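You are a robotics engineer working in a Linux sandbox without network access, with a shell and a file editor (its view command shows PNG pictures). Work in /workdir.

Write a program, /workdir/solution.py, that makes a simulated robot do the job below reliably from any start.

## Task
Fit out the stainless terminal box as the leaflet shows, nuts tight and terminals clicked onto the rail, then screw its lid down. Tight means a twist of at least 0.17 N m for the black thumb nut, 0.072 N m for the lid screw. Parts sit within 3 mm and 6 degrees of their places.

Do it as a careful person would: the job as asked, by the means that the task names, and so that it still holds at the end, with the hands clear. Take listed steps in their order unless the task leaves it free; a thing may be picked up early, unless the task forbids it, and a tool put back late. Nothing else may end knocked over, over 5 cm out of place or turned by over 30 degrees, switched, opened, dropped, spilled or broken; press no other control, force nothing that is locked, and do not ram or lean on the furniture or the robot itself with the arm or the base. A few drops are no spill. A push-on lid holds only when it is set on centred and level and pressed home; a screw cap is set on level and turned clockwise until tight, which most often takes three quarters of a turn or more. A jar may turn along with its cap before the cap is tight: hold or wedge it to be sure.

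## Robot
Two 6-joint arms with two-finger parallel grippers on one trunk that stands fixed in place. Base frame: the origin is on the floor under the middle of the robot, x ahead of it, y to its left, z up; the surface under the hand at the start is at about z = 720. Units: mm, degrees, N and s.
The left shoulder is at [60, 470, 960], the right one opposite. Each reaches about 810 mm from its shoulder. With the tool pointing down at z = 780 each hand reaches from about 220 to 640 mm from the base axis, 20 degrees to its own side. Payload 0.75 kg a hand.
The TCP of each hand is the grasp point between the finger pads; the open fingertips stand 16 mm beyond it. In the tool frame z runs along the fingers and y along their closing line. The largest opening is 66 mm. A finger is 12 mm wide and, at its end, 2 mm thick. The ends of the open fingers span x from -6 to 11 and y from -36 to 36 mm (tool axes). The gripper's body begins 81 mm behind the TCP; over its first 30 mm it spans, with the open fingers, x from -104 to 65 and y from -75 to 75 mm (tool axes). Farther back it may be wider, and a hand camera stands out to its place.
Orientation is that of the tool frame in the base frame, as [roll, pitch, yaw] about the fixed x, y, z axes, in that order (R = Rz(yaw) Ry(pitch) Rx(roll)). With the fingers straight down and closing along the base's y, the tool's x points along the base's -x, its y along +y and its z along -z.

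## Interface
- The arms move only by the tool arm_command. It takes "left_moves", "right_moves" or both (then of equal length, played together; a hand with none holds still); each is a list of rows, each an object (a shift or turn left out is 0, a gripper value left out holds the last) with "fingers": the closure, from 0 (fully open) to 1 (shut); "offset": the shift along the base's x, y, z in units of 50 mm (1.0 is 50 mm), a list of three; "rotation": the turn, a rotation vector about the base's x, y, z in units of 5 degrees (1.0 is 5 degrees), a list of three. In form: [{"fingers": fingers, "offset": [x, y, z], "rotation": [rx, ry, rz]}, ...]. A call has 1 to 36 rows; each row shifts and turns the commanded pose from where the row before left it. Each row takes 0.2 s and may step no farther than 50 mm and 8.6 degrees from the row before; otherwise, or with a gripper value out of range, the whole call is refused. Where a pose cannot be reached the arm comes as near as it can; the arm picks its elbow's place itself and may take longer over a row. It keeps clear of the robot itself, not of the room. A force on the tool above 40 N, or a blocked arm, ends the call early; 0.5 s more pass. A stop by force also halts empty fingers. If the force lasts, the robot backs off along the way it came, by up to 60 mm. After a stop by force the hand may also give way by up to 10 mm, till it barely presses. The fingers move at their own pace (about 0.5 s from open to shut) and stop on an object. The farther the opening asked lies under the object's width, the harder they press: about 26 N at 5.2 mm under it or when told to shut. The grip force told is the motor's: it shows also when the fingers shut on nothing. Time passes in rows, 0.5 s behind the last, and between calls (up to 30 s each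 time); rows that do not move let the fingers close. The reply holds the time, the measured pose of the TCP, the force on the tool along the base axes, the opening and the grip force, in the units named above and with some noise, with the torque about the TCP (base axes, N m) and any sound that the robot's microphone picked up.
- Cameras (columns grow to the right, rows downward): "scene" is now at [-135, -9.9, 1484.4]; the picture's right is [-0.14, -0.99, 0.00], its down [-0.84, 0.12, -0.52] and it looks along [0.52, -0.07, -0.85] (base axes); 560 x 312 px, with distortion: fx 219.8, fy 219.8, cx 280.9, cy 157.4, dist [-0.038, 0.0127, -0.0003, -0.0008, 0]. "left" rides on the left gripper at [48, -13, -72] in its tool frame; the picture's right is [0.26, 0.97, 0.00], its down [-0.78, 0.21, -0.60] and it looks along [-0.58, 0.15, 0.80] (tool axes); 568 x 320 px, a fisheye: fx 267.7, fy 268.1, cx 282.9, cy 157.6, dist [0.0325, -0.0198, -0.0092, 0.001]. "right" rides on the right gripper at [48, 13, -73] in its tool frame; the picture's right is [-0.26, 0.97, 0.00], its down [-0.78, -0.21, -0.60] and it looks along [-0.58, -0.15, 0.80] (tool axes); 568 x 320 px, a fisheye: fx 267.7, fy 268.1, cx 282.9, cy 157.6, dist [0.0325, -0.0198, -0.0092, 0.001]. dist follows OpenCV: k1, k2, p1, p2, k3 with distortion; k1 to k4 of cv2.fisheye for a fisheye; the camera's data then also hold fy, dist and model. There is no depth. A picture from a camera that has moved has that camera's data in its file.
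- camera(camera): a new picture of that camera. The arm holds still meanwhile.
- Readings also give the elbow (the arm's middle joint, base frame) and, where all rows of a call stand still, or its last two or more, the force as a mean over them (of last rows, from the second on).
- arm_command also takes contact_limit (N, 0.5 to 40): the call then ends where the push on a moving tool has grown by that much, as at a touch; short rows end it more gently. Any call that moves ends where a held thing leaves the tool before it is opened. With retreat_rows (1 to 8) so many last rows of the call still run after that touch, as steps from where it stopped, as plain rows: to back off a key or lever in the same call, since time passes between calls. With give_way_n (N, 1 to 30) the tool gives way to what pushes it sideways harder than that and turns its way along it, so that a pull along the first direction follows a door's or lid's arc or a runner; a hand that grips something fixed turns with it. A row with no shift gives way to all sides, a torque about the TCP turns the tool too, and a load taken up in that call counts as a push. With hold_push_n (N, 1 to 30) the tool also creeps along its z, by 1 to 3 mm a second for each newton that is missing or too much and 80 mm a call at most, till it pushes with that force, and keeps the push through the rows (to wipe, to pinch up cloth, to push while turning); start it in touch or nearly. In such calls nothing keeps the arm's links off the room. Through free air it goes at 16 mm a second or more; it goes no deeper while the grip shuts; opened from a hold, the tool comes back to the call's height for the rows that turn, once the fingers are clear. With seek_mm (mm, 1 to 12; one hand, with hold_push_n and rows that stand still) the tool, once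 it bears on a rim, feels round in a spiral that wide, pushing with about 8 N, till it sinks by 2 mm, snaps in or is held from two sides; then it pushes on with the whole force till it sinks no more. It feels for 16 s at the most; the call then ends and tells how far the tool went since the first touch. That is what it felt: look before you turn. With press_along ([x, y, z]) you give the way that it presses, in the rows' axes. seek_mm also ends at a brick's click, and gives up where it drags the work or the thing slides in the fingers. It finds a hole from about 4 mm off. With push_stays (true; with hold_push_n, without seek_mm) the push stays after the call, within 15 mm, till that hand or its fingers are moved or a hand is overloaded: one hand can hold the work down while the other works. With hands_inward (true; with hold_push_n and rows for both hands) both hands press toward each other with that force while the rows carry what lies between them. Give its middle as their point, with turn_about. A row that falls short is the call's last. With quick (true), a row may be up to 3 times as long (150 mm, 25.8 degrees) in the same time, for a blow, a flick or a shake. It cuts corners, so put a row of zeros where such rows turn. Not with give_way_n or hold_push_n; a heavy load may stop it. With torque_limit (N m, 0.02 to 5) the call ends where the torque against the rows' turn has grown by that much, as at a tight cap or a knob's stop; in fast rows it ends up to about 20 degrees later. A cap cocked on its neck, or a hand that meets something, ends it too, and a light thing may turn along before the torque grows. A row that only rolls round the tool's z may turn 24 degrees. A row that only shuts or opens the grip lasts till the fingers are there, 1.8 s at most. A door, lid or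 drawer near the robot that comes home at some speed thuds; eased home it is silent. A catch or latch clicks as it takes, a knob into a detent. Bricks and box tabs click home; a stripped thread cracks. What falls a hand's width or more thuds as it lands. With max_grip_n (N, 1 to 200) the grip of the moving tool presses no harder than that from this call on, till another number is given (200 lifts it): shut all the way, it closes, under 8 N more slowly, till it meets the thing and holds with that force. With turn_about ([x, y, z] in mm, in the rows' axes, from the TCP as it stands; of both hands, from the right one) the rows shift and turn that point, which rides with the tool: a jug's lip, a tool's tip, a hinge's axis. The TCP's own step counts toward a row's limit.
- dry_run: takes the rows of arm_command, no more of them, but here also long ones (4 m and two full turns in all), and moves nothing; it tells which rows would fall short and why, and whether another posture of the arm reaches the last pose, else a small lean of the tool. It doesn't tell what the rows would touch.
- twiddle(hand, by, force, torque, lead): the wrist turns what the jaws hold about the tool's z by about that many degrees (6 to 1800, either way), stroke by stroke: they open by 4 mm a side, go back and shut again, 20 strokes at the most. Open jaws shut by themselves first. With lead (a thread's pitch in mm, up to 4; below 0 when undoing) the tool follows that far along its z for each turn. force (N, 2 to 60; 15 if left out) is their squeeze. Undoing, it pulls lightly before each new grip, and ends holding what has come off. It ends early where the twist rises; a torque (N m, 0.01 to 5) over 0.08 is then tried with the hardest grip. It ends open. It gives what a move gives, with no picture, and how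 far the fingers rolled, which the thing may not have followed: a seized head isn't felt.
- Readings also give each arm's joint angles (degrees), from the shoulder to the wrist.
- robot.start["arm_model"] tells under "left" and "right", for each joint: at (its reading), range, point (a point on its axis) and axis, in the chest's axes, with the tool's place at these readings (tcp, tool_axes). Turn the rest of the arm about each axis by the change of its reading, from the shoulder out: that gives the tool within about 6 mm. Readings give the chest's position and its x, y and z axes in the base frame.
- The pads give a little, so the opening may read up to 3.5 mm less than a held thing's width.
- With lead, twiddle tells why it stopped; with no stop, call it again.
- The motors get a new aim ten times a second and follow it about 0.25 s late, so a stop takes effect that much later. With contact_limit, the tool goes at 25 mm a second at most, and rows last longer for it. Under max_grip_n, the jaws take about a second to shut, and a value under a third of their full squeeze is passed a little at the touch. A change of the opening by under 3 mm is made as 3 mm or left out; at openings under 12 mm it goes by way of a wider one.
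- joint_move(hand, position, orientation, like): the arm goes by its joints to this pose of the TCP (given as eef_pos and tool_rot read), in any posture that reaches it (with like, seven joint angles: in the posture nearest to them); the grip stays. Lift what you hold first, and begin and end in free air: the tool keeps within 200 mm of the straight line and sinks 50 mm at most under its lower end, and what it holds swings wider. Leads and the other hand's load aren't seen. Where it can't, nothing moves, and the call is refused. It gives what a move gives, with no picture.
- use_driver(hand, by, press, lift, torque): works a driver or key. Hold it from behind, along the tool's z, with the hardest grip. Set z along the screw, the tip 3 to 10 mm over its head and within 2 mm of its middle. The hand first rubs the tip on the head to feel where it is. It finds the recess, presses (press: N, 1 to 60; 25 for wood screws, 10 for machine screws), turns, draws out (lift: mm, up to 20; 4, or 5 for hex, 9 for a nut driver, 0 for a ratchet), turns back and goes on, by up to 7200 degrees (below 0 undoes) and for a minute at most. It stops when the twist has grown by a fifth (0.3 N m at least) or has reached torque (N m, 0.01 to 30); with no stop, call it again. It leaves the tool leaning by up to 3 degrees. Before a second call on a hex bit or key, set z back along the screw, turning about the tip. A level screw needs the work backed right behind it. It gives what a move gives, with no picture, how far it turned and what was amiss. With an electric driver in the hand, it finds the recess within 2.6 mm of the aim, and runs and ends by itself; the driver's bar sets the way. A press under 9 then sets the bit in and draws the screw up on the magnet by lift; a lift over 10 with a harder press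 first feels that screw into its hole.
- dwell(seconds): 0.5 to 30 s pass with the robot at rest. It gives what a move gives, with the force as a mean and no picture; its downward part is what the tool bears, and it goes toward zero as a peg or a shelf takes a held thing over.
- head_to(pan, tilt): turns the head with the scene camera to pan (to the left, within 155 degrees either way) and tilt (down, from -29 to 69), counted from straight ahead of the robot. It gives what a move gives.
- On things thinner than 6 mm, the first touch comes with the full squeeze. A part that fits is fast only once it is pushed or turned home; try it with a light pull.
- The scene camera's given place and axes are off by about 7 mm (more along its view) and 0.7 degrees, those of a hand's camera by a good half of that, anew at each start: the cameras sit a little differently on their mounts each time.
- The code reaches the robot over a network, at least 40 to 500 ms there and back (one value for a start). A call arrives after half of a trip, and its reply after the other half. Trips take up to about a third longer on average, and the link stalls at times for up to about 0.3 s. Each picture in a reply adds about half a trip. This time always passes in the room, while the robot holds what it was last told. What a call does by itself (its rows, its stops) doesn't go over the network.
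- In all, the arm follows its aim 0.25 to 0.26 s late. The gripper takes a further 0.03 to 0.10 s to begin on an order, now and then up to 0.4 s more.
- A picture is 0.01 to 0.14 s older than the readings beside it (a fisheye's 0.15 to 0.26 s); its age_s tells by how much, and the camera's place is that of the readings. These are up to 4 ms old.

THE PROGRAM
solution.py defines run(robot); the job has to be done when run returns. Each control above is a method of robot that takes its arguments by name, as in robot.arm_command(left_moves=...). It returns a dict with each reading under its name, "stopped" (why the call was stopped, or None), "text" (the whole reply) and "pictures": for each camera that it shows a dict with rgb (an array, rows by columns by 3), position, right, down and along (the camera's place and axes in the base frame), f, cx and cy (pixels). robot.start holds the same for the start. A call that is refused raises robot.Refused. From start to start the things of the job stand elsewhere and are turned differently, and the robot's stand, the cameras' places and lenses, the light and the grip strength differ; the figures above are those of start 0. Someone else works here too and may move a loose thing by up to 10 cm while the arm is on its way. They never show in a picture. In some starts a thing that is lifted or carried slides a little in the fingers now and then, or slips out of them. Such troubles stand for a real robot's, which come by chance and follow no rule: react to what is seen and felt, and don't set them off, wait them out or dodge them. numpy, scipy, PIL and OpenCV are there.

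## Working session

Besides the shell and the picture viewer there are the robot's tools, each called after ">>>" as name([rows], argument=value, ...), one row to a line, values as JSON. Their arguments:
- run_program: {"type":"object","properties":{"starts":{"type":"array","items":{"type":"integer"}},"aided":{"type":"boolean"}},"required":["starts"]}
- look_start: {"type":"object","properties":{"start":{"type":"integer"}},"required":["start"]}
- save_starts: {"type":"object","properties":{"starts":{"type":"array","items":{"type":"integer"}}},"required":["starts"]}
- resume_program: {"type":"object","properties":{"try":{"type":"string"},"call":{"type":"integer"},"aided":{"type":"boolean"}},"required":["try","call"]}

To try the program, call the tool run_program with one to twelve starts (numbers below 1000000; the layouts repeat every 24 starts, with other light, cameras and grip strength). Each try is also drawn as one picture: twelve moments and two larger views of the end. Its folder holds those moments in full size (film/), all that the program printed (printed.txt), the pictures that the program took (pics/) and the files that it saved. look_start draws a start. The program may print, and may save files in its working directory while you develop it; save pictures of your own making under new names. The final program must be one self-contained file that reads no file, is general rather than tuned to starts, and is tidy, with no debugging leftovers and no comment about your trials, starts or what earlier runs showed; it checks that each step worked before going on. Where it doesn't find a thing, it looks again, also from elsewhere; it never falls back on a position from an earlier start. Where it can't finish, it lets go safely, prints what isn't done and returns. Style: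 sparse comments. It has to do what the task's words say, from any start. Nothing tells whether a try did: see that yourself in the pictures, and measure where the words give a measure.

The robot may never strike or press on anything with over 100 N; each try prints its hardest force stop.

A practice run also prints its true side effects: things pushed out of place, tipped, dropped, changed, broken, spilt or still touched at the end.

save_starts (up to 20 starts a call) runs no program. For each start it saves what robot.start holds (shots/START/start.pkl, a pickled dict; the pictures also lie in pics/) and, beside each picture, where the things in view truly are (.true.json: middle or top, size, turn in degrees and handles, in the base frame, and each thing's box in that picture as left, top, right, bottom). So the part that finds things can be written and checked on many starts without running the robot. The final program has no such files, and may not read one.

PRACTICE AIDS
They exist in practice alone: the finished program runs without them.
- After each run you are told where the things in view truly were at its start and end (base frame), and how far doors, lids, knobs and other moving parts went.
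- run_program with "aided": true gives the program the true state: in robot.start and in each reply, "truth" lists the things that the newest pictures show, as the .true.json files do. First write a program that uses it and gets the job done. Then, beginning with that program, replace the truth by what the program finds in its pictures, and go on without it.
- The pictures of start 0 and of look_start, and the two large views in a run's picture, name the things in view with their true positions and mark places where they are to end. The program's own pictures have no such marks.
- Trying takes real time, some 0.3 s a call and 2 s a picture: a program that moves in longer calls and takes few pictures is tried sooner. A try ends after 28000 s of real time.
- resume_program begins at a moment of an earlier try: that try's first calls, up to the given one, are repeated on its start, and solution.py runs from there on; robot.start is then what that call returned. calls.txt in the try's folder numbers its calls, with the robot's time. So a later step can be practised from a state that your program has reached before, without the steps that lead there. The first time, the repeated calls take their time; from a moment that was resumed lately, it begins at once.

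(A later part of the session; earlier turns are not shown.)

```bash
cd /workdir; python3 -c "
import json,pickle
from collections import defaultdict
D=defaultdict(list)
for i in range(24):
    seen={}
    for c in ['scene','left','right']:
        for t in json.load(open(f'shots/{i}/pics/000_{c}.true.json'))['things']:
            seen[(t['name'],tuple(t['centre']))]=t
    d=pickle.load(open(f'shots/{i}/start.pkl','rb'))
    print(i,len(seen),d['pictures']['scene']['position'],d['pictures']['scene']['f'],d['pictures']['right']['f'],d['pictures']['left']['f'],d['head pan, tilt'],d['left_eef_pos'],d['right_eef_pos'])
    for k,t in seen.items(): D[k[0]].append((i,t))
for n,l in D.items():
    print(n)
    for i,t in l: print('  ',i,[int(x) for x in t['centre']],int(t['yaw']),t['tilt'],end=';')
    print(set(tuple(t['size']) for i,t in l), set(k for i,t in l for k in t))
"
```

```text
0 16 [-135.    -9.9 1484.4] 219.8 267.7 267.7 [-7.8, 58.4] [344.8, 77.5, 1015.2] [353.7, -222.7, 1029.8]
1 16 [-125.2  -10.3 1496.1] 264.0 267.7 267.7 [-7.2, 49.9] [288.0, 2.1, 945.6] [410.8, -411.4, 1048.2]
2 16 [-133.2  -21.  1488.9] 266.3 267.7 267.7 [-15.9, 55.0] [337.1, 105.7, 1013.4] [363.1, -205.8, 1008.0]
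3 16 [-130.8    5.7 1488.4] 216.8 267.7 267.7 [4.3, 55.4] [370.2, 267.3, 970.6] [337.1, -101.8, 1029.2]
4 16 [-127.4   -2.6 1492.5] 197.6 267.7 267.7 [-1.8, 52.5] [270.3, 103.9, 1070.4] [408.4, -254.4, 983.3]
5 16 [-140.3  -13.3 1480. ] 203.4 267.7 267.7 [-11.3, 62.1] [369.4, 194.8, 1023.5] [342.0, -83.0, 1002.5]
6 16 [-132.6   -9.  1486.9] 202.4 267.7 267.7 [-6.9, 56.5] [403.9, 270.1, 988.7] [326.3, -132.9, 993.9]
7 16 [-131.8    4.7 1487.4] 253.0 267.7 267.7 [3.6, 56.2] [327.0, 134.1, 1040.7] [270.8, -102.0, 1056.1]
8 16 [-124.1  -10.5 1497.6] 240.8 267.7 267.7 [-7.2, 48.8] [286.6, -23.8, 945.1] [389.2, -375.7, 995.9]
9 16 [-120.1  -14.3 1504.9] 235.1 267.7 267.7 [-9.3, 43.9] [348.3, 54.9, 976.7] [349.1, -229.9, 1071.9]
10 16 [-128.     4.7 1491.8] 195.4 267.7 267.7 [3.4, 52.9] [408.0, 209.9, 998.0] [334.0, -112.2, 1013.4]
11 16 [-128.1    2.4 1491.5] 202.4 267.7 267.7 [1.8, 53.1] [339.1, 243.5, 1039.5] [349.4, -37.5, 1014.8]
12 16 [-140.3   13.1 1479.9] 264.2 267.7 267.7 [11.1, 62.2] [277.4, 83.0, 1059.8] [308.0, -174.7, 1070.7]
13 16 [-119.6   10.7 1504.9] 203.9 267.7 267.7 [7.0, 43.9] [344.8, 78.5, 1033.7] [336.3, -248.7, 1077.2]
14 16 [-134.5    5.4 1484.5] 208.4 267.7 267.7 [4.3, 58.4] [267.1, 111.1, 1066.9] [333.2, -115.2, 987.6]
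15 16 [-119.4   -3.8 1504.3] 240.3 267.7 267.7 [-2.4, 44.4] [334.2, 113.4, 976.7] [410.4, -297.2, 1040.8]
16 16 [-124.2   -6.2 1497. ] 226.0 267.7 267.7 [-4.3, 49.2] [316.2, 159.2, 1027.1] [342.5, -78.1, 972.1]
17 16 [-124.2    5.9 1496.9] 220.5 267.7 267.7 [4.1, 49.3] [380.6, 170.8, 977.8] [322.4, -144.9, 1011.9]
18 16 [-135.2   -9.3 1484.1] 241.9 267.7 267.7 [-7.4, 58.7] [279.1, 75.1, 1063.7] [310.8, -168.4, 1049.5]
19 16 [-128.3  -12.5 1492.6] 230.9 267.7 267.7 [-9.0, 52.4] [340.1, 94.7, 1007.6] [355.1, -220.8, 1068.8]
20 16 [-1.2110e+02 -1.0000e-01  1.5014e+03] 202.6 267.7 267.7 [-0.1, 46.3] [412.9, 259.8, 988.6] [323.1, -142.4, 1015.7]
21 16 [-116.    -3.2 1510.6] 202.6 267.7 267.7 [-2.0, 40.2] [348.1, 60.3, 1020.9] [315.9, -158.1, 1040.5]
22 16 [-141.4   12.2 1478.8] 225.6 267.7 267.7 [10.5, 63.1] [322.9, 144.0, 1028.4] [332.9, -118.2, 1045.1]
23 16 [-141.9  -21.7 1480.5] 211.5 267.7 267.7 [-18.4, 61.6] [391.0, 145.0, 947.0] [369.1, -195.1, 1024.7]
mounting plate
   0 [332, 290, 730] -96 0;   1 [406, 303, 730] 36 0;   2 [290, 179, 730] -92 0;   3 [331, 423, 730] -75 0;   4 [286, 254, 730] -101 0;   5 [368, 368, 730] -100 0;   6 [298, 338, 730] -76 0;   7 [305, 346, 730] -85 0;   8 [321, 251, 730] 117 0;   9 [331, 216, 730] 80 0;   10 [365, 317, 730] -61 0;   11 [307, 349, 730] -107 0;   12 [329, 343, 730] -98 0;   13 [394, 260, 730] 65 0;   14 [269, 423, 730] 97 0;   15 [376, 267, 730] -87 0;   16 [323, 436, 730] -64 0;   17 [268, 255, 730] -91 0;   18 [311, 327, 730] 110 0;   19 [303, 251, 730] -91 0;   20 [295, 271, 730] -83 0;   21 [410, 220, 730] -3 0;   22 [249, 375, 730] 102 0;   23 [409, 221, 730] -108 0;{(188.0, 100.0, 21.0)} {'box', 'tilt', 'size', 'yaw', 'foot_top_z', 'name', 'centre'}
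terminal rail
   0 [292, -21, 737] -120 0;   1 [285, 67, 737] -78 0;   2 [304, -32, 737] -92 0;   3 [276, 200, 737] -112 0;   4 [284, 43, 737] 116 0;   5 [340, 148, 737] -61 0;   6 [244, 96, 737] -85 0;   7 [292, 102, 737] -86 0;   8 [293, 32, 737] 52 0;   9 [279, 3, 737] -89 0;   10 [314, 101, 737] -113 0;   11 [276, 124, 737] -77 0;   12 [321, 117, 737] 77 0;   13 [380, 32, 737] -100 0;   14 [285, 45, 737] -90 0;   15 [308, -20, 737] -100 0;   16 [192, 139, 737] -89 0;   17 [199, -31, 737] -84 0;   18 [312, 93, 737] -86 0;   19 [293, -1, 737] -102 0;   20 [241, 57, 737] -90 0;   21 [350, 36, 737] 97 0;   22 [246, 121, 737] -129 0;   23 [348, 11, 737] -59 0;{(184.0, 35.0, 34.0)} {'box', 'tilt', 'size', 'yaw', 'foot_top_z', 'name', 'centre'}
cable entry
   0 [613, 12, 737] 84 0;   0 [597, -160, 737] -101 0;   1 [597, -536, 737] -126 0;   1 [472, -371, 737] 47 0;   2 [599, -470, 737] 5 0;   2 [287, -244, 737] 171 0;   3 [283, 23, 737] 86 0;   3 [247, -92, 737] -9 0;   4 [395, -266, 737] -155 0;   4 [503, -260, 737] 33 0;   5 [293, -16, 737] 122 0;   5 [406, -151, 737] -178 0;   6 [528, -357, 737] 81 0;   6 [338, -76, 737] 106 0;   7 [392, -132, 737] 109 0;   7 [321, -187, 737] -94 0;   8 [253, -437, 737] -98 0;   9 [469, -242, 737] -37 0;   9 [342, -57, 737] -148 0;   10 [239, -308, 737] -66 0;   10 [621, -209, 737] -49 0;   11 [480, -324, 737] -92 0;   11 [334, -154, 737] -112 0;   12 [612, -222, 737] 154 0;   12 [246, -25, 737] -157 0;   13 [382, -436, 737] 57 0;   13 [426, -591, 737] -155 0;   14 [327, -187, 737] 102 0;   14 [286, -113, 737] 94 0;   15 [389, -153, 737] -136 0;   15 [650, -237, 737] 44 0;   16 [563, 133, 737] -37 0;   16 [298, -100, 737] -102 0;   17 [559, -200, 737] 70 0;   17 [273, -55, 737] -16 0;   18 [602, -293, 737] -129 0;   18 [240, -397, 737] -51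 0;   19 [328, -266, 737] 52 0;   19 [252, -434, 737] -133 0;   20 [277, -213, 737] 159 0;   20 [620, -63, 737] -108 0;   21 [622, -182, 737] 97 0;   21 [654, -307, 737] 103 0;   22 [557, -213, 737] 152 0;   22 [204, -431, 737] -92 0;   23 [442, -324, 737] -90 0;   23 [718, -448, 737] -136 0;{(38.0, 27.0, 34.0)} {'box', 'tilt', 'size', 'yaw', 'foot_top_z', 'name', 'centre'}
stainless lid
   0 [546, 254, 738] -92 0;   1 [635, 275, 738] 78 0;   2 [571, 264, 738] 160 0;   3 [529, 371, 738] -84 0;   4 [552, 427, 738] 168 0;   5 [582, 433, 738] 76 0;   6 [499, 373, 738] 102 0;   7 [496, 368, 738] -72 0;   8 [532, 227, 738] -103 0;   9 [585, 340, 738] -15 0;   10 [620, 422, 738] -163 0;   11 [582, 413, 738] 80 0;   12 [545, 442, 738] 109 0;   13 [585, 316, 738] 92 0;   14 [502, 427, 738] -6 0;   15 [674, 280, 738] -27 0;   16 [569, 421, 738] 3 0;   17 [488, 415, 738] -76 0;   18 [552, 378, 738] -7 0;   19 [518, 349, 738] -108 0;   20 [517, 427, 738] 72 0;   21 [632, 341, 738] 91 0;   22 [460, 337, 738] 64 0;   23 [651, 298, 738] -8 0;{(248.0, 158.0, 37.0)} {'box', 'tilt', 'size', 'yaw', 'foot_top_z', 'name', 'centre'}
black thumb nut
   0 [231, -281, 734] 161 0;   0 [469, -269, 734] -42 0;   1 [316, -240, 734] -135 0;   1 [355, -139, 734] 68 0;   2 [275, -296, 734] -85 0;   2 [240, -568, 734] 50 0;   3 [358, -75, 734] -103 0;   3 [354, -193, 734] -152 0;   4 [241, -102, 734] 12 0;   4 [412, 232, 734] 113 0;   5 [449, 217, 734] -16 0;   5 [404, -92, 734] -95 0;   6 [232, -248, 734] 99 0;   6 [336, 57, 734] -121 0;   7 [332, -115, 734] 53 0;   7 [355, 160, 734] 146 0;   8 [291, -135, 734] -82 0;   8 [282, -198, 734] -88 0;   9 [238, -223, 734] 19 0;   9 [275, -157, 734] -99 0;   10 [243, -186, 734] 4 0;   10 [331, -33, 734] -80 0;   11 [345, -431, 734] -57 0;   11 [411, 154, 734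] -80 0;   12 [282, -212, 734] -123 0;   12 [565, -281, 734] -29 0;   13 [640, -264, 734] 71 0;   13 [432, -161, 734] 27 0;   14 [338, -9, 734] -177 0;   14 [241, -172, 734] -112 0;   15 [400, 61, 734] 68 0;   15 [492, -249, 734] 176 0;   16 [413, 273, 734] -109 0;   16 [470, -390, 734] 114 0;   17 [558, -35, 734] 53 0;   17 [212, 116, 734] 95 0;   18 [459, -165, 734] 110 0;   18 [258, -529, 734] 1 0;   19 [333, -179, 734] 3 0;   19 [399, -257, 734] 40 0;   20 [619, -147, 734] -94 0;   20 [294, -162, 734] 160 0;   21 [423, 134, 734] 172 0;   21 [355, -276, 734] 48 0;   22 [519, -30, 734] 179 0;   22 [295, -24, 734] 73 0;   23 [372, -344, 734] -67 0;   23 [657, -298, 734] -65 0;{(24.0, 24.0, 28.0)} {'box', 'tilt', 'size', 'yaw', 'foot_top_z', 'name', 'centre'}
green terminal
   0 [439, -349, 726] 27 90;   0 [343, -435, 726] 135 90;   1 [483, -568, 726] -73 90;   1 [255, -279, 726] -167 90;   2 [373, -559, 726] 146 90;   2 [283, -507, 726] 169 90;   3 [625, -268, 726] -31 90;   3 [529, -297, 736] -163 0;   4 [504, -435, 726] 141 90;   4 [411, -469, 726] -11 90;   5 [392, -34, 726] -16 90;   5 [419, -284, 726] 83 90;   6 [330, -19, 726] 88 90;   6 [268, -415, 726] 103 90;   7 [709, -310, 726] 172 90;   7 [368, -326, 726] 120 90;   8 [371, -353, 726] 152 90;   8 [475, -507, 726] 149 90;   9 [465, -314, 726] -44 90;   9 [265, -294, 726] 161 90;   10 [336, -401, 726] -119 90;   10 [372, -336, 726] 103 90;   11 [661, -269, 726] -19 90;   11 [310, -366, 726] -21 90;   12 [330, -279, 726] 92 90;   12 [381, -147, 726] 111 90;   13 [565, -326, 726] 3 90;   13 [460, -522, 726] 103 90;   14 [608, -194, 726] -118 90;   14 [368, -547, 726] 83 90;   15 [390, -423, 726] -88 90;   15 [310, -165, 726] 82 90;   16 [210, -218, 726] -57 90;   16 [453, -188, 726] 169 90;   17 [376, -297, 726]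 48 90;   17 [334, -181, 726] 2 90;   18 [334, -323, 726] 51 90;   18 [687, -349, 726] 82 90;   19 [490, -292, 726] 67 90;   19 [588, -286, 726] -161 90;   20 [375, -297, 726] 21 90;   20 [280, -384, 726] 11 90;   21 [705, -399, 726] -55 90;   21 [320, -338, 726] 40 90;   22 [311, -218, 726] -5 90;   22 [488, -458, 726] -89 90;   23 [404, -131, 726] 5 90;   23 [385, -219, 726] 174 90;{(12.0, 48.0, 33.0)} {'box', 'tilt', 'size', 'yaw', 'foot_top_z', 'name', 'centre'}
grey terminal
   0 [281, -165, 726] 86 90;   0 [299, -256, 726] -145 90;   0 [212, -548, 726] -169 90;   1 [310, -369, 726] 21 90;   1 [279, -445, 726] -130 90;   1 [386, -360, 726] -166 90;   2 [573, -295, 726] -40 90;   2 [357, -293, 726] 4 90;   2 [624, -370, 726] -41 90;   3 [472, -266, 726] 119 90;   3 [392, -258, 726] -72 90;   3 [621, -137, 726] 115 90;   4 [254, -351, 726] 22 90;   4 [242, -192, 726] 146 90;   4 [630, -246, 726] 39 90;   5 [433, -206, 726] -86 90;   5 [660, -214, 726] 127 90;   5 [442, -466, 726] 102 90;   6 [381, -251, 726] 74 90;   6 [609, -134, 726] 161 90;   6 [238, -53, 726] -151 90;   7 [353, -249, 726] -88 90;   7 [253, -55, 726] -36 90;   7 [426, -439, 726] 75 90;   8 [336, -573, 726] 148 90;   8 [473, -332, 726] -25 90;   8 [321, -459, 726] -50 90;   9 [373, -431, 726] -79 90;   9 [381, -620, 726] -22 90;   9 [518, -538, 726] 128 90;   10 [456, -457, 726] 128 90;   10 [543, -341, 726] 89 90;   10 [303, -294, 726] -103 90;   11 [265, -38, 726] 124 90;   11 [392, -167, 726] 44 90;   11 [293, -265, 726] -143 90;   12 [253, -422, 726] 165 90;   12 [604, -73, 726] 160 90;   12 [687, -253, 726] 107 90;   13 [567, -257, 726] 82 90;   13 [713, -306, 726] -100 90;   13 [418, -321, 726] 150 90;   14 [598, -353, 726] -33 90;   14 [334, -265, 726] 0 90;   14 [275, -378, 726] -95 90;   15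 [306, -268, 726] -75 90;   15 [416, -527, 726] 45 90;   15 [348, -341, 726] 66 90;   16 [366, -175, 726] 124 90;   16 [403, -85, 726] 14 90;   16 [334, -341, 726] 177 90;   17 [379, -439, 726] 81 90;   17 [269, -314, 726] -90 90;   17 [431, -171, 726] -26 90;   18 [619, -218, 726] -5 90;   18 [409, -419, 726] -159 90;   18 [356, -222, 726] -141 90;   19 [392, -454, 726] -32 90;   19 [427, -164, 726] -59 90;   19 [330, -353, 726] -178 90;   20 [410, -168, 726] -119 90;   20 [291, -290, 726] -37 90;   20 [227, -429, 726] 13 90;   21 [338, -164, 726] -118 90;   21 [438, -408, 726] -26 90;   21 [399, -156, 726] 175 90;   22 [276, -384, 726] -17 90;   22 [571, -374, 726] -72 90;   22 [218, -496, 726] -48 90;   23 [500, -285, 726] 121 90;   23 [399, -404, 726] -166 90;   23 [304, -635, 726] -22 90;{(12.0, 48.0, 33.0)} {'box', 'tilt', 'size', 'yaw', 'foot_top_z', 'name', 'centre'}
blue terminal
   0 [380, -258, 726] 166 90;   0 [325, -349, 726] -151 90;   1 [262, -135, 726] -48 90;   1 [331, -598, 726] 27 90;   2 [284, -378, 726] -106 90;   2 [366, -375, 726] 81 90;   3 [345, 3, 726] 163 90;   3 [466, -149, 726] -80 90;   4 [414, -183, 726] 47 90;   4 [691, -348, 726] -98 90;   5 [555, -435, 726] -127 90;   5 [329, -130, 726] -133 90;   6 [471, -137, 726] 131 90;   6 [380, -346, 726] 132 90;   7 [595, -35, 726] -133 90;   7 [291, -355, 726] 30 90;   8 [479, -243, 726] -17 90;   8 [255, -549, 726] 132 90;   9 [398, -541, 726] -94 90;   9 [626, -347, 726] 138 90;   10 [379, -263, 726] 112 90;   10 [365, -121, 726] 174 90;   11 [339, -41, 726] -172 90;   11 [513, -167, 726] 152 90;   12 [314, -21, 726] -37 90;   12 [462, -199, 726] 37 90;   13 [445, -106, 726] -77 90;   13 [457, -409, 726] 71 90;   14 [441, 166, 726] -159 90;   14 [607, -281, 726] 8 90;   15 [323, -588, 726] 161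 90;   15 [561, -261, 726] 110 90;   16 [261, 137, 726] 86 90;   16 [672, -231, 726] 105 90;   17 [267, -244, 726] 177 90;   17 [664, -270, 726] -69 90;   18 [341, -101, 726] -158 90;   18 [327, -488, 726] 34 90;   19 [596, -99, 726] 156 90;   19 [592, -417, 726] 31 90;   20 [353, -537, 726] 171 90;   20 [319, 12, 726] -148 90;   21 [296, -496, 726] 96 90;   21 [388, -592, 726] 154 90;   22 [302, -306, 726] -56 90;   22 [379, -270, 726] 179 90;   23 [510, -429, 726] 113 90;   23 [303, -259, 726] -105 90;{(12.0, 48.0, 33.0)} {'box', 'tilt', 'size', 'yaw', 'foot_top_z', 'name', 'centre'}
fuse terminal
   0 [488, -517, 726] -72 90;   1 [464, -287, 726] -163 90;   2 [561, -533, 726] 124 90;   3 [578, -388, 726] 68 90;   4 [319, -157, 726] 74 90;   5 [313, -258, 726] 62 90;   6 [437, -439, 726] -163 90;   7 [223, -141, 726] 10 90;   8 [275, -306, 726] 51 90;   9 [353, -355, 726] 129 90;   10 [301, -220, 726] 50 90;   11 [261, -153, 726] -67 90;   12 [492, -459, 726] 44 90;   13 [627, -537, 726] 164 90;   14 [237, -23, 726] 5 90;   15 [517, -338, 726] -178 90;   16 [340, -440, 726] -56 90;   17 [596, -362, 726] -81 90;   18 [339, -399, 726] -145 90;   19 [254, -278, 726] 93 90;   20 [484, -219, 726] -92 90;   21 [479, -499, 726] 49 90;   22 [224, -311, 726] -49 90;   23 [353, -517, 726] 97 90;{(12.0, 48.0, 33.0)} {'box', 'tilt', 'size', 'yaw', 'foot_top_z', 'name', 'centre'}
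end stop
   0 [283, -523, 726] 142 90;   1 [710, -394, 726] -116 90;   2 [220, -235, 726] -42 90;   3 [265, -227, 726] -108 90;   4 [311, -95, 726] -114 90;   5 [518, -261, 726] -24 90;   6 [371, -162, 726] -118 90;   7 [601, 99, 726] 24 90;   8 [362, -208, 726] -102 90;   9 [342, -244, 726] 51 90;   10 [596, -25, 726] 146 90;   11 [384, -246, 726] 82 90;   12 [588, -156, 726] -157 90;   13 [546, -638, 726] -88 90;   14 [438, -196, 726] 91 90;   15 [706, -466, 726] -73 90;   16 [283, -164, 726] 96 90;   17 [424, -504, 726] 84 90;   18 [273, -234, 726] 59 90;   19 [315, -534, 726] -141 90;   20 [300, -64, 726] -158 90;   21 [473, -235, 726] -121 90;   22 [204, -45, 726] -82 90;   23 [610, -511, 726] -143 90;{(12.0, 48.0, 33.0)} {'box', 'tilt', 'size', 'yaw', 'foot_top_z', 'name', 'centre'}
lid screw
   8 [284, -379, 723] -165 82;{(9.0, 9.0, 22.0)} {'box', 'tilt', 'size', 'yaw', 'foot_top_z', 'name', 'centre'}
```

View /workdir/runs/003_start1/pics/000_scene.png

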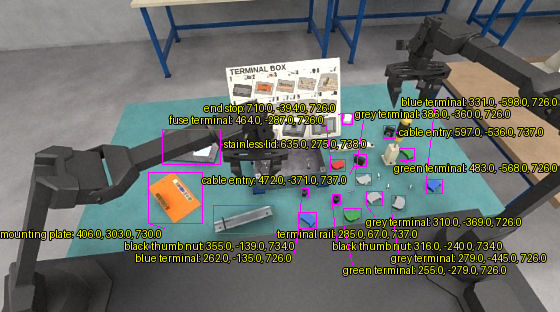

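```bash
cd /workdir; cat > kin0.py <<'E'
import numpy as np, pickle
from scipy.spatial.transform import Rotation as Rot
np.set_printoptions(precision=3,suppress=True,linewidth=150)
for s in (0,1,2):
  d=pickle.load(open(f'shots/{s}/start.pkl','rb'))
  for h in ('left','right'):
    m=d['arm_model'][h]
    idx=[0,1,3,4,5,6]
    at=np.radians(np.array(m['at'])[idx]); P=np.array(m['point'])[idx]; A=np.array(m['axis'])[idx]
    # back to zero
    R=np.eye(3); t=np.zeros(3); P0=[];A0=[]
    for i in range(6):
        P0.append(R@P[i]+t); A0.append(R@A[i])
        a=A[i]/np.linalg.norm(A[i])
        Ri=Rot.from_rotvec(-a*at[i]).as_matrix()
        t=t+R@(P[i]-Ri@P[i]); R=R@Ri
    print(s,h);print(np.hstack([P0,A0])); print(R@m['tcp']+t); print(R@np.array(m['tool_axes']).T)
    p=d['pictures'][h]; Rt=Rot.from_euler('xyz',d[h+'_tool_rot'],degrees=True).as_matrix()
    print('cam',Rt.T@(p['position']-d[h+'_eef_pos']),Rt.T@p['right'],Rt.T@p['down'],Rt.T@p['along'],p['f'],p['cx'],p['cy'],p['dist'])
E
python3 kin0.py | head -48;  python3 kin0.py | grep cam
```

```text
0 left
[[ 60.    470.    -48.1     0.      0.     -1.   ]
 [ 60.    470.      0.     -0.      1.      0.   ]
 [119.529 469.998 299.984  -0.      1.     -0.   ]
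 [119.513 470.042 499.983   0.      0.     -1.   ]
 [119.459 470.005 600.065  -0.      1.      0.   ]
 [119.503 469.961 704.895   0.      0.     -1.   ]]
[119.399 469.954 799.819]
[[ 1.     0.001 -0.001]
 [-0.001  1.    -0.   ]
 [ 0.001  0.     1.   ]]
cam [ 47.866 -12.401 -72.466] [ 0.256  0.967 -0.   ] [-0.776  0.206 -0.596] [-0.576  0.153  0.803] 267.7 282.9 157.6 [ 0.033 -0.02  -0.009  0.001]
0 right
[[  60.    -470.     -48.       0.       0.       1.   ]
 [  60.    -470.       0.       0.       1.       0.   ]
 [ 119.499 -470.023  299.984    0.       1.       0.   ]
 [ 119.449 -470.015  499.998    0.      -0.       1.   ]
 [ 119.519 -470.005  600.083    0.       1.      -0.   ]
 [ 119.582 -469.924  704.806    0.       0.       1.   ]]
[ 119.431 -469.926  799.824]
[[ 1.    -0.001 -0.001]
 [ 0.001  1.     0.   ]
 [ 0.001 -0.     1.   ]]
cam [ 48.329  12.575 -73.515] [-0.255  0.967  0.001] [-0.777 -0.205 -0.596] [-0.576 -0.153  0.803] 267.7 282.9 157.6 [ 0.033 -0.02  -0.009  0.001]
1 left
[[ 60.    470.    -48.1     0.      0.     -1.   ]
 [ 60.    470.      0.      0.      1.      0.   ]
 [119.559 469.999 299.966   0.      1.     -0.   ]
 [119.544 470.039 500.     -0.     -0.     -1.   ]
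 [119.537 470.059 600.017   0.      1.     -0.   ]
 [119.518 470.045 704.747  -0.     -0.     -1.   ]]
[119.446 470.135 799.775]
[[ 1.     0.001 -0.001]
 [-0.001  1.     0.   ]
 [ 0.001 -0.     1.   ]]
cam [ 47.982 -13.43  -72.599] [ 0.258  0.966 -0.   ] [-0.776  0.207 -0.596] [-0.576  0.154  0.803] 267.7 282.9 157.6 [ 0.033 -0.02  -0.009  0.001]
1 right
[[  60.    -470.     -48.       0.       0.       1.   ]
 [  60.    -470.       0.       0.       1.       0.   ]
 [ 119.539 -469.998  300.036    0.       1.      -0.   ]
 [ 119.548 -470.027  500.006    0.      -0.       1.   ]
 [ 119.551 -470.05   600.041    0.       1.       0.   ]
 [ 119.583 -470.049  704.867    0.      -0.       1.   ]]
[ 119.529 -469.98   799.788]
[[ 1.    -0.001 -0.001]
 [ 0.001  1.    -0.   ]
 [ 0.001  0.     1.   ]]
cam [ 48.439  12.745 -73.047] [-0.254  0.967  0.   ] [-0.777 -0.204 -0.596] [-0.577 -0.151  0.803] 267.7 282.9 157.6 [ 0.033 -0.02  -0.009  0.001]
cam [ 47.866 -12.401 -72.466] [ 0.256  0.967 -0.   ] [-0.776  0.206 -0.596] [-0.576  0.153  0.803] 267.7 282.9 157.6 [ 0.033 -0.02  -0.009  0.001]
cam [ 48.329  12.575 -73.515] [-0.255  0.967  0.001] [-0.777 -0.205 -0.596] [-0.576 -0.153  0.803] 267.7 282.9 157.6 [ 0.033 -0.02  -0.009  0.001]
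cam [ 47.982 -13.43  -72.599] [ 0.258  0.966 -0.   ] [-0.776  0.207 -0.596] [-0.576  0.154  0.803] 267.7 282.9 157.6 [ 0.033 -0.02  -0.009  0.001]
cam [ 48.439  12.745 -73.047] [-0.254  0.967  0.   ] [-0.777 -0.204 -0.596] [-0.577 -0.151  0.803] 267.7 282.9 157.6 [ 0.033 -0.02  -0.009  0.001]
cam [ 47.972 -11.896 -72.756] [ 0.255  0.967 -0.   ] [-0.776  0.205 -0.597] [-0.577  0.152  0.802] 267.7 282.9 157.6 [ 0.033 -0.02  -0.009  0.001]
cam [ 48.182  12.668 -73.495] [-0.256  0.967  0.001] [-0.776 -0.205 -0.596] [-0.576 -0.153  0.803] 267.7 282.9 157.6 [ 0.033 -0.02  -0.009  0.001]
```

```bash
cd /workdir; cat > xlib.py <<'E'
import numpy as np, pickle, cv2, os, time
from scipy.spatial.transform import Rotation as Rot
np.set_printoptions(precision=2,suppress=True,linewidth=150)
def rv(v): return Rot.from_rotvec(np.radians(v)).as_matrix()
DOWN=np.diag([-1.,1,-1])
def ori(yaw=0,pitch=0,roll=0):
    # pitch>0: fingers point ahead (+x)
    return rv([0,0,yaw])@rv([0,-pitch,0])@rv([roll,0,0])@DOWN
class X:
    def __init__(s,robot):
        s.r=robot; s.last=robot.start; s.log=[('start',{},robot.start)]
        s.cmd={h:s.pose(h) for h in('left','right')}
    def pose(s,h):
        return np.array(s.last[h+'_eef_pos'],float),Rot.from_euler('xyz',s.last[h+'_tool_rot'],degrees=True).as_matrix()
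    def call(s,name,**k):
        t=time.time()
        o=getattr(s.r,name)(**k); s.log.append((name,k,o))
        if 'left_eef_pos' in o: s.last=o
        return o
    def rows(s,dp,dr,step=40,rstep=8,n=None,f=None):
        n=n or max(1,int(np.ceil(max(np.linalg.norm(dp)/step,np.linalg.norm(dr)/rstep))))
        r={'offset':list(map(float,np.array(dp)/n/50)),'rotation':list(map(float,np.array(dr)/n/5))}
        if f is not None: r['fingers']=f
        return [dict(r) for _ in range(n)]
    def go(s,h,p,R=None,f=None,frm='meas',**k):
        p0,R0=s.pose(h) if frm=='meas' else s.cmd[h]
        if R is None: R=R0
        dr=Rot.from_matrix(R@R0.T).as_rotvec(degrees=True)
        o=s.call('arm_command',**{h+'_moves':s.rows(np.array(p)-p0,dr,f=f)},**k)
        s.cmd[h]=(np.array(p,float),R)
        p1,R1=s.pose(h)
        print(h,'go',np.array(p,float),'err',p1-p,Rot.from_matrix(R1@R.T).as_rotvec(degrees=True),'F',o[h+'_ft_force'],o['stopped'],list(o.get('pictures',{})),'t',o['time'])
        return o
    def pic(s,c):
        return s.call('camera',camera=c)
    def save(s,name='log.pkl'):
        pickle.dump(s.log,open(name,'wb'))
E
cat > solution.py <<'E'
import sys; sys.path.insert(0,'/workdir')
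from xlib import *
def run(robot):
    x=X(robot)
    print(dir(robot), os.getcwd())
    x.go('left',[300,300,1000],ori(0))
    o=x.call('arm_command',left_moves=[{}]*3); print(o['text']); print(o.keys())
    o=x.call('arm_command',left_moves=[{'offset':[0,0,0.1]}]); print(x.pose('left')[0])
    o=x.call('arm_command',left_moves=[{'offset':[0,0,0.1]}]); print(x.pose('left')[0])
    o=x.call('arm_command',left_moves=[{'offset':[0,0,-0.1]}]); print(x.pose('left')[0])
    o=x.call('arm_command',left_moves=[{'offset':[0,0,-0.1]}]); print(x.pose('left')[0])
    for z in (1000,900):
        for y in (-200,-110,-20):
            x.go('right',[640+(z-900)*.3,y,z],ori(15,35))
            o=x.pic('right')
    print(o['text'],o.keys())
    for y in (-200,-110,-20):
        x.go('right',[630,y,830],ori(15,30))
        o=x.pic('right')
    x.save()
E
```

```text
(no output)
```

>>> run_program(starts=[0], aided=true)

```text
start 0: the program ran to its end; ended at 19 s after 24 calls; force stops 0; side effects: none; picture: runs/004_start0/film.png
truly, at the start (base frame, mm): mounting plate middle [332.0, 290.0, 730.0], turned -96.0 degrees; terminal rail middle [292.0, -21.0, 737.0], turned -120.0 degrees; cable entry middle [613.0, 12.0, 737.0], turned 84.0 degrees; cable entry middle [597.0, -160.0, 737.0], turned -101.0 degrees; stainless lid middle [546.0, 254.0, 738.0], turned -92.0 degrees; black thumb nut middle [231.0, -281.0, 734.0], turned 161.0 degrees; black thumb nut middle [469.0, -269.0, 734.0], turned -42.0 degrees; green terminal middle [439.0, -349.0, 726.0], turned 27.0 degrees; grey terminal middle [281.0, -165.0, 726.0], turned 86.0 degrees; grey terminal middle [299.0, -256.0, 726.0], turned -145.0 degrees; grey terminal middle [212.0, -548.0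, 726.0], turned -169.0 degrees; blue terminal middle [380.0, -258.0, 726.0], turned 166.0 degrees; blue terminal middle [325.0, -349.0, 726.0], turned -151.0 degrees; fuse terminal middle [488.0, -517.0, 726.0], turned -72.0 degrees; green terminal middle [343.0, -435.0, 726.0], turned 135.0 degrees; end stop middle [283.0, -523.0, 726.0], turned 142.0 degrees
truly, at the end (base frame, mm): mounting plate middle [332.0, 290.0, 730.0], turned -96.0 degrees; terminal rail middle [292.0, -21.0, 737.0], turned -120.0 degrees; cable entry middle [613.0, 12.0, 737.0], turned 84.0 degrees; cable entry middle [597.0, -160.0, 737.0], turned -101.0 degrees; stainless lid middle [546.0, 254.0, 738.0], turned -92.0 degrees; black thumb nut middle [231.0, -281.0, 734.0], turned 161.0 degrees; black thumb nut middle [469.0, -269.0, 734.0], turned -42.0 degrees; green terminal middle [439.0, -349.0, 726.0], turned 27.0 degrees; grey terminal middle [281.0, -165.0, 726.0], turned 86.0 degrees; grey terminal middle [299.0, -256.0, 726.0], turned -145.0 degrees; blue terminal middle [380.0, -258.0, 726.0], turned 166.0 degrees; blue terminal middle [325.0, -349.0, 726.0], turned -151.0 degrees; fuse terminal middle [488.0, -517.0, 726.0], turned -72.0 degrees; green terminal middle [343.0, -435.0, 726.0], turned 135.0 degrees; end stop middle [283.0, -523.0, 726.0], turned 142.0 degrees; lid screw middle [497.0, -348.0, 723.0], turned -156.0 degrees
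 [-0.2 -0.   0.2] F [2.7, -2.7, 0.4] None [] t 1.8
time: 3.0
left_eef_pos: [299.5, 298.5, 1005.0]
left_tool_rot: [-179.8, -0.1, 180.0]
left_ft_force: [2.2, -3.2, 1.3]
left_mean force: [2.96, -2.99, 1.04]
left_torque: [0.06, 0.03, 0.06]
left_gripper_width: 66.1
left_grip_force: 0.0
left_joint angles: [35.5, -11.1, 0.0, 112.8, 0.2, 78.2, 35.4]
left_elbow: [61.1, 470.0, 1265.9]
right_eef_pos: [354.2, -222.5, 1029.6]
right_tool_rot: [-179.3, -0.7, -180.0]
right_ft_force: [0.9, 1.0, 2.1]
right_mean force: [1.65, 1.32, 1.05]
right_torque: [0.0, 0.08, 0.03]
right_gripper_width: 66.1
right_grip_force: 0.0
right_joint angles: [40.1, 5.6, 0.0, 88.8, -0.1, 86.5, 40.0]
right_elbow: [127.9, -413.0, 1253.1]
left joints allow a turn about the tool's z of: [210.0, -140.0]
chest position: [-0.0, 0.0, 960.1]
chest axes: [[1.0, 0.0, 0.0], [0.0, 1.0, 0.0], [0.0, 0.0, 1.0]]
head pan, tilt: [-7.8, 58.4]
dict_keys(['stopped', 'text', 'time', 'left_eef_pos', 'left_tool_rot', 'left_ft_force', 'left_mean force', 'left_torque', 'left_gripper_width', 'left_grip_force', 'left_joint angles', 'left_elbow', 'right_eef_pos', 'right_tool_rot', 'right_ft_force', 'right_mean force', 'right_torque', 'right_gripper_width', 'right_grip_force', 'right_joint angles', 'right_elbow', "left joints allow a turn about the tool's z of", 'chest position', 'chest axes', 'head pan, tilt', 'truth', 'pictures'])
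[ 297.5  300.  1005.8]
[ 297.1  300.3 1010.8]
[ 299.4  298.9 1010.9]
[ 299.3  299.2 1007.3]
right go [ 670. -200. 1000.] err [-2.4 -0.9 -7.5] [-0.13  1.1   0.41] F [-6.5, -3.6, -0.8] None [] t 8.4
right go [ 670. -110. 1000.] err [ -1.  -53.2  -5.4] [-0.29  0.44  0.69] F [-5.1, -3.3, -0.8] None [] t 9.5
right go [ 670.  -20. 1000.] err [  -0.4 -143.7   -5.3] [-0.21  0.46  0.34] F [-2.9, -2.7, -0.3] None [] t 10.6
right go [ 640. -200.  900.] err [ -6.2   3.8 -10.4] [-0.39  0.83  0.19] F [9.3, 4.9, -1.5] None [] t 12.0
right go [ 640. -110.  900.] err [ 0.8 -2.7  8.6] [ 0.6  -0.98  0.13] F [-9.1, -6.0, -1.1] None [] t 13.3
right go [640. -20. 900.] err [  1.4 -52.9   5.8] [ 0.34 -0.64 -0.38] F [-4.8, -4.0, 0.5] None [] t 14.5
taken dict_keys(['stopped', 'text', 'taken', 'truth', 'pictures'])
right go [ 630. -200.  830.] err [-2.2 -3.5 -9.9] [-0.04  0.82 -0.  ] F [6.4, 3.7, -2.3] None [] t 16.2
right go [ 630. -110.  830.] err [-0.6  0.5 11.1] [ 0.02 -0.41  0.35] F [-9.7, -6.6, 0.1] None [] t 17.5
right go [630. -20. 830.] err [ -0.7 -48.2   4.9] [-0.23 -0.48  0.5 ] F [-7.4, -5.4, 0.9] None [] t 18.6
```

```bash
cd /workdir; ls runs/004_start0 runs/004_start0/pics; cat runs/004_start0/calls.txt | head -8; head -c 900 runs/004_start0/printed.txt; python3 -c "
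import cv2,glob,numpy as np
f=sorted(glob.glob('runs/004_start0/pics/*right.png'))
ims=[cv2.imread(x)[::-1,::-1] for x in f][-9:]
cv2.imwrite('v/a.png',np.vstack([np.hstack(ims[i:i+3]) for i in (0,3,6)]))
"
```

```text
runs/004_start0:
calls.txt
film
film.png
log.pkl
pics
printed.txt
solution.py

runs/004_start0/pics:
000_left.json
000_left.png
000_right.json
000_right.png
000_scene.json
000_scene.png
009_right.json
009_right.png
011_right.json
011_right.png
014_right.json
014_right.png
016_right.json
016_right.png
018_right.json
018_right.png
020_right.json
020_right.png
023_right.json
023_right.png
025_right.json
025_right.png
027_right.json
027_right.png
1 1.8 s arm_command
2 3.0 s arm_command
3 3.7 s arm_command
4 4.5 s arm_command
5 5.2 s arm_command
6 6.0 s arm_command
7 8.4 s arm_command
8 8.4 s camera
['Refused', '__class__', '__delattr__', '__dict__', '__dir__', '__doc__', '__eq__', '__firstlineno__', '__format__', '__ge__', '__getattr__', '__getattribute__', '__getstate__', '__gt__', '__hash__', '__init__', '__init_subclass__', '__le__', '__lt__', '__module__', '__ne__', '__new__', '__reduce__', '__reduce_ex__', '__repr__', '__setattr__', '__sizeof__', '__static_attributes__', '__str__', '__subclasshook__', '__weakref__', '_answer', '_n', 'start'] /workdir/runs/004_start0
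left go [ 300.  300. 1000.] err [ 0.4 -2.2  5.6] [-0.2 -0.   0.2] F [2.7, -2.7, 0.4] None [] t 1.8
time: 3.0
left_eef_pos: [299.5, 298.5, 1005.0]
left_tool_rot: [-179.8, -0.1, 180.0]
left_ft_force: [2.2, -3.2, 1.3]
left_mean force: [2.96, -2.99, 1.04]
left_torque: [0.06, 0.03, 0.06]
left_gripper_width: 66.1
left_grip_force: 0.0
left_joint angles: [35.5, -11.1, 0.0, 112.8, 0.2, 78.2, 35.4]
left_elbow: [61.1, 470.0, 
```

View /workdir/v/a.png

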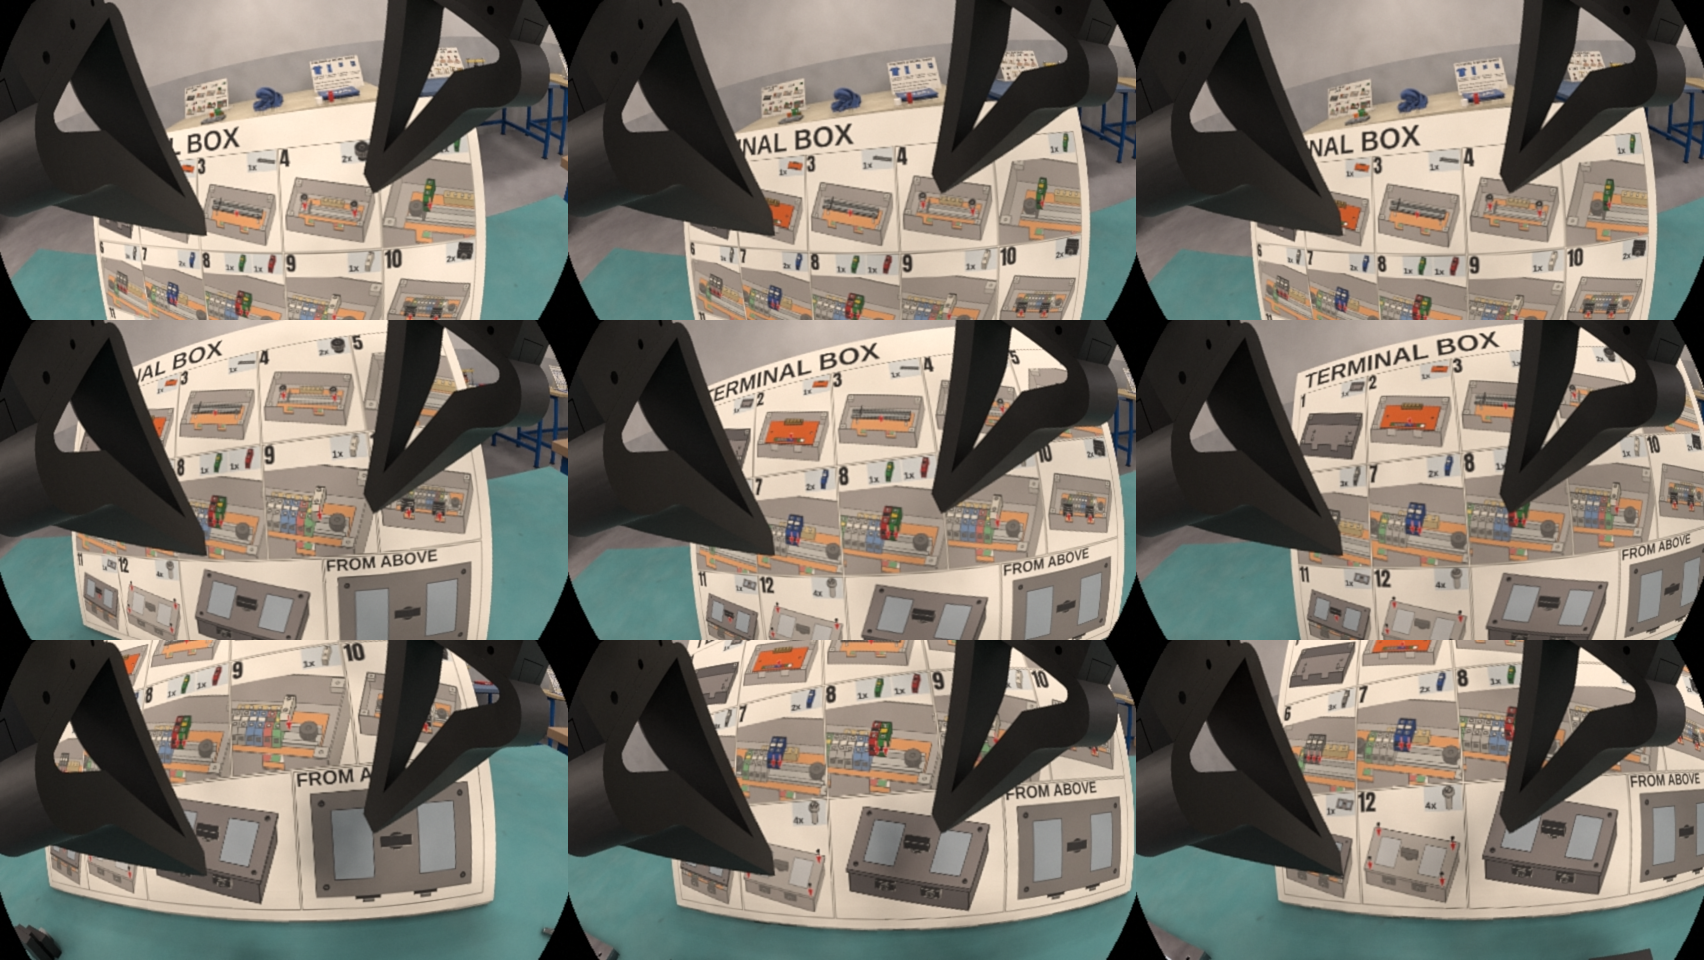

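```bash
cd /workdir; python3 -c "
import cv2,glob,numpy as np
def c(n,x0,x1,y0,y1,s=4):
    im=cv2.imread(f'runs/004_start0/pics/{n:03d}_right.png')[::-1,::-1]
    return cv2.resize(im[y0:y1,x0:x1],None,fx=s,fy=s,interpolation=cv2.INTER_LANCZOS4)
cv2.imwrite('v/a.png',np.vstack([np.hstack([c(20,160,380,40,260),c(25,170,390,40,260)]),np.hstack([c(11,220,440,130,270),c(16,250,470,110,250)])]))
import json
out=[]
for i in range(24):
    best=None
    for cam in ('left','scene'):
        for t in json.load(open(f'shots/{i}/pics/000_{cam}.true.json'))['things']:
            if t['name']=='mounting plate' and 'box' in t:
                b=t['box'];a=(b[2]-b[0])*(b[3]-b[1])*(0.3 if cam=='left' and (b[1]<2 or b[2]>565) else 1)
                if best is None or a>best[0]: best=(a,cam,b)
    im=cv2.imread(f'shots/{i}/pics/000_{best[1]}.png');b=best[2]
    out.append(cv2.resize(im[max(0,b[1]):b[3],max(0,b[0]):b[2]],(250,200),interpolation=cv2.INTER_CUBIC))
cv2.imwrite('v/b.png',np.vstack([np.hstack(out[i:i+6]) for i in range(0,24,6)]))
"
```

```text
(no output)
```

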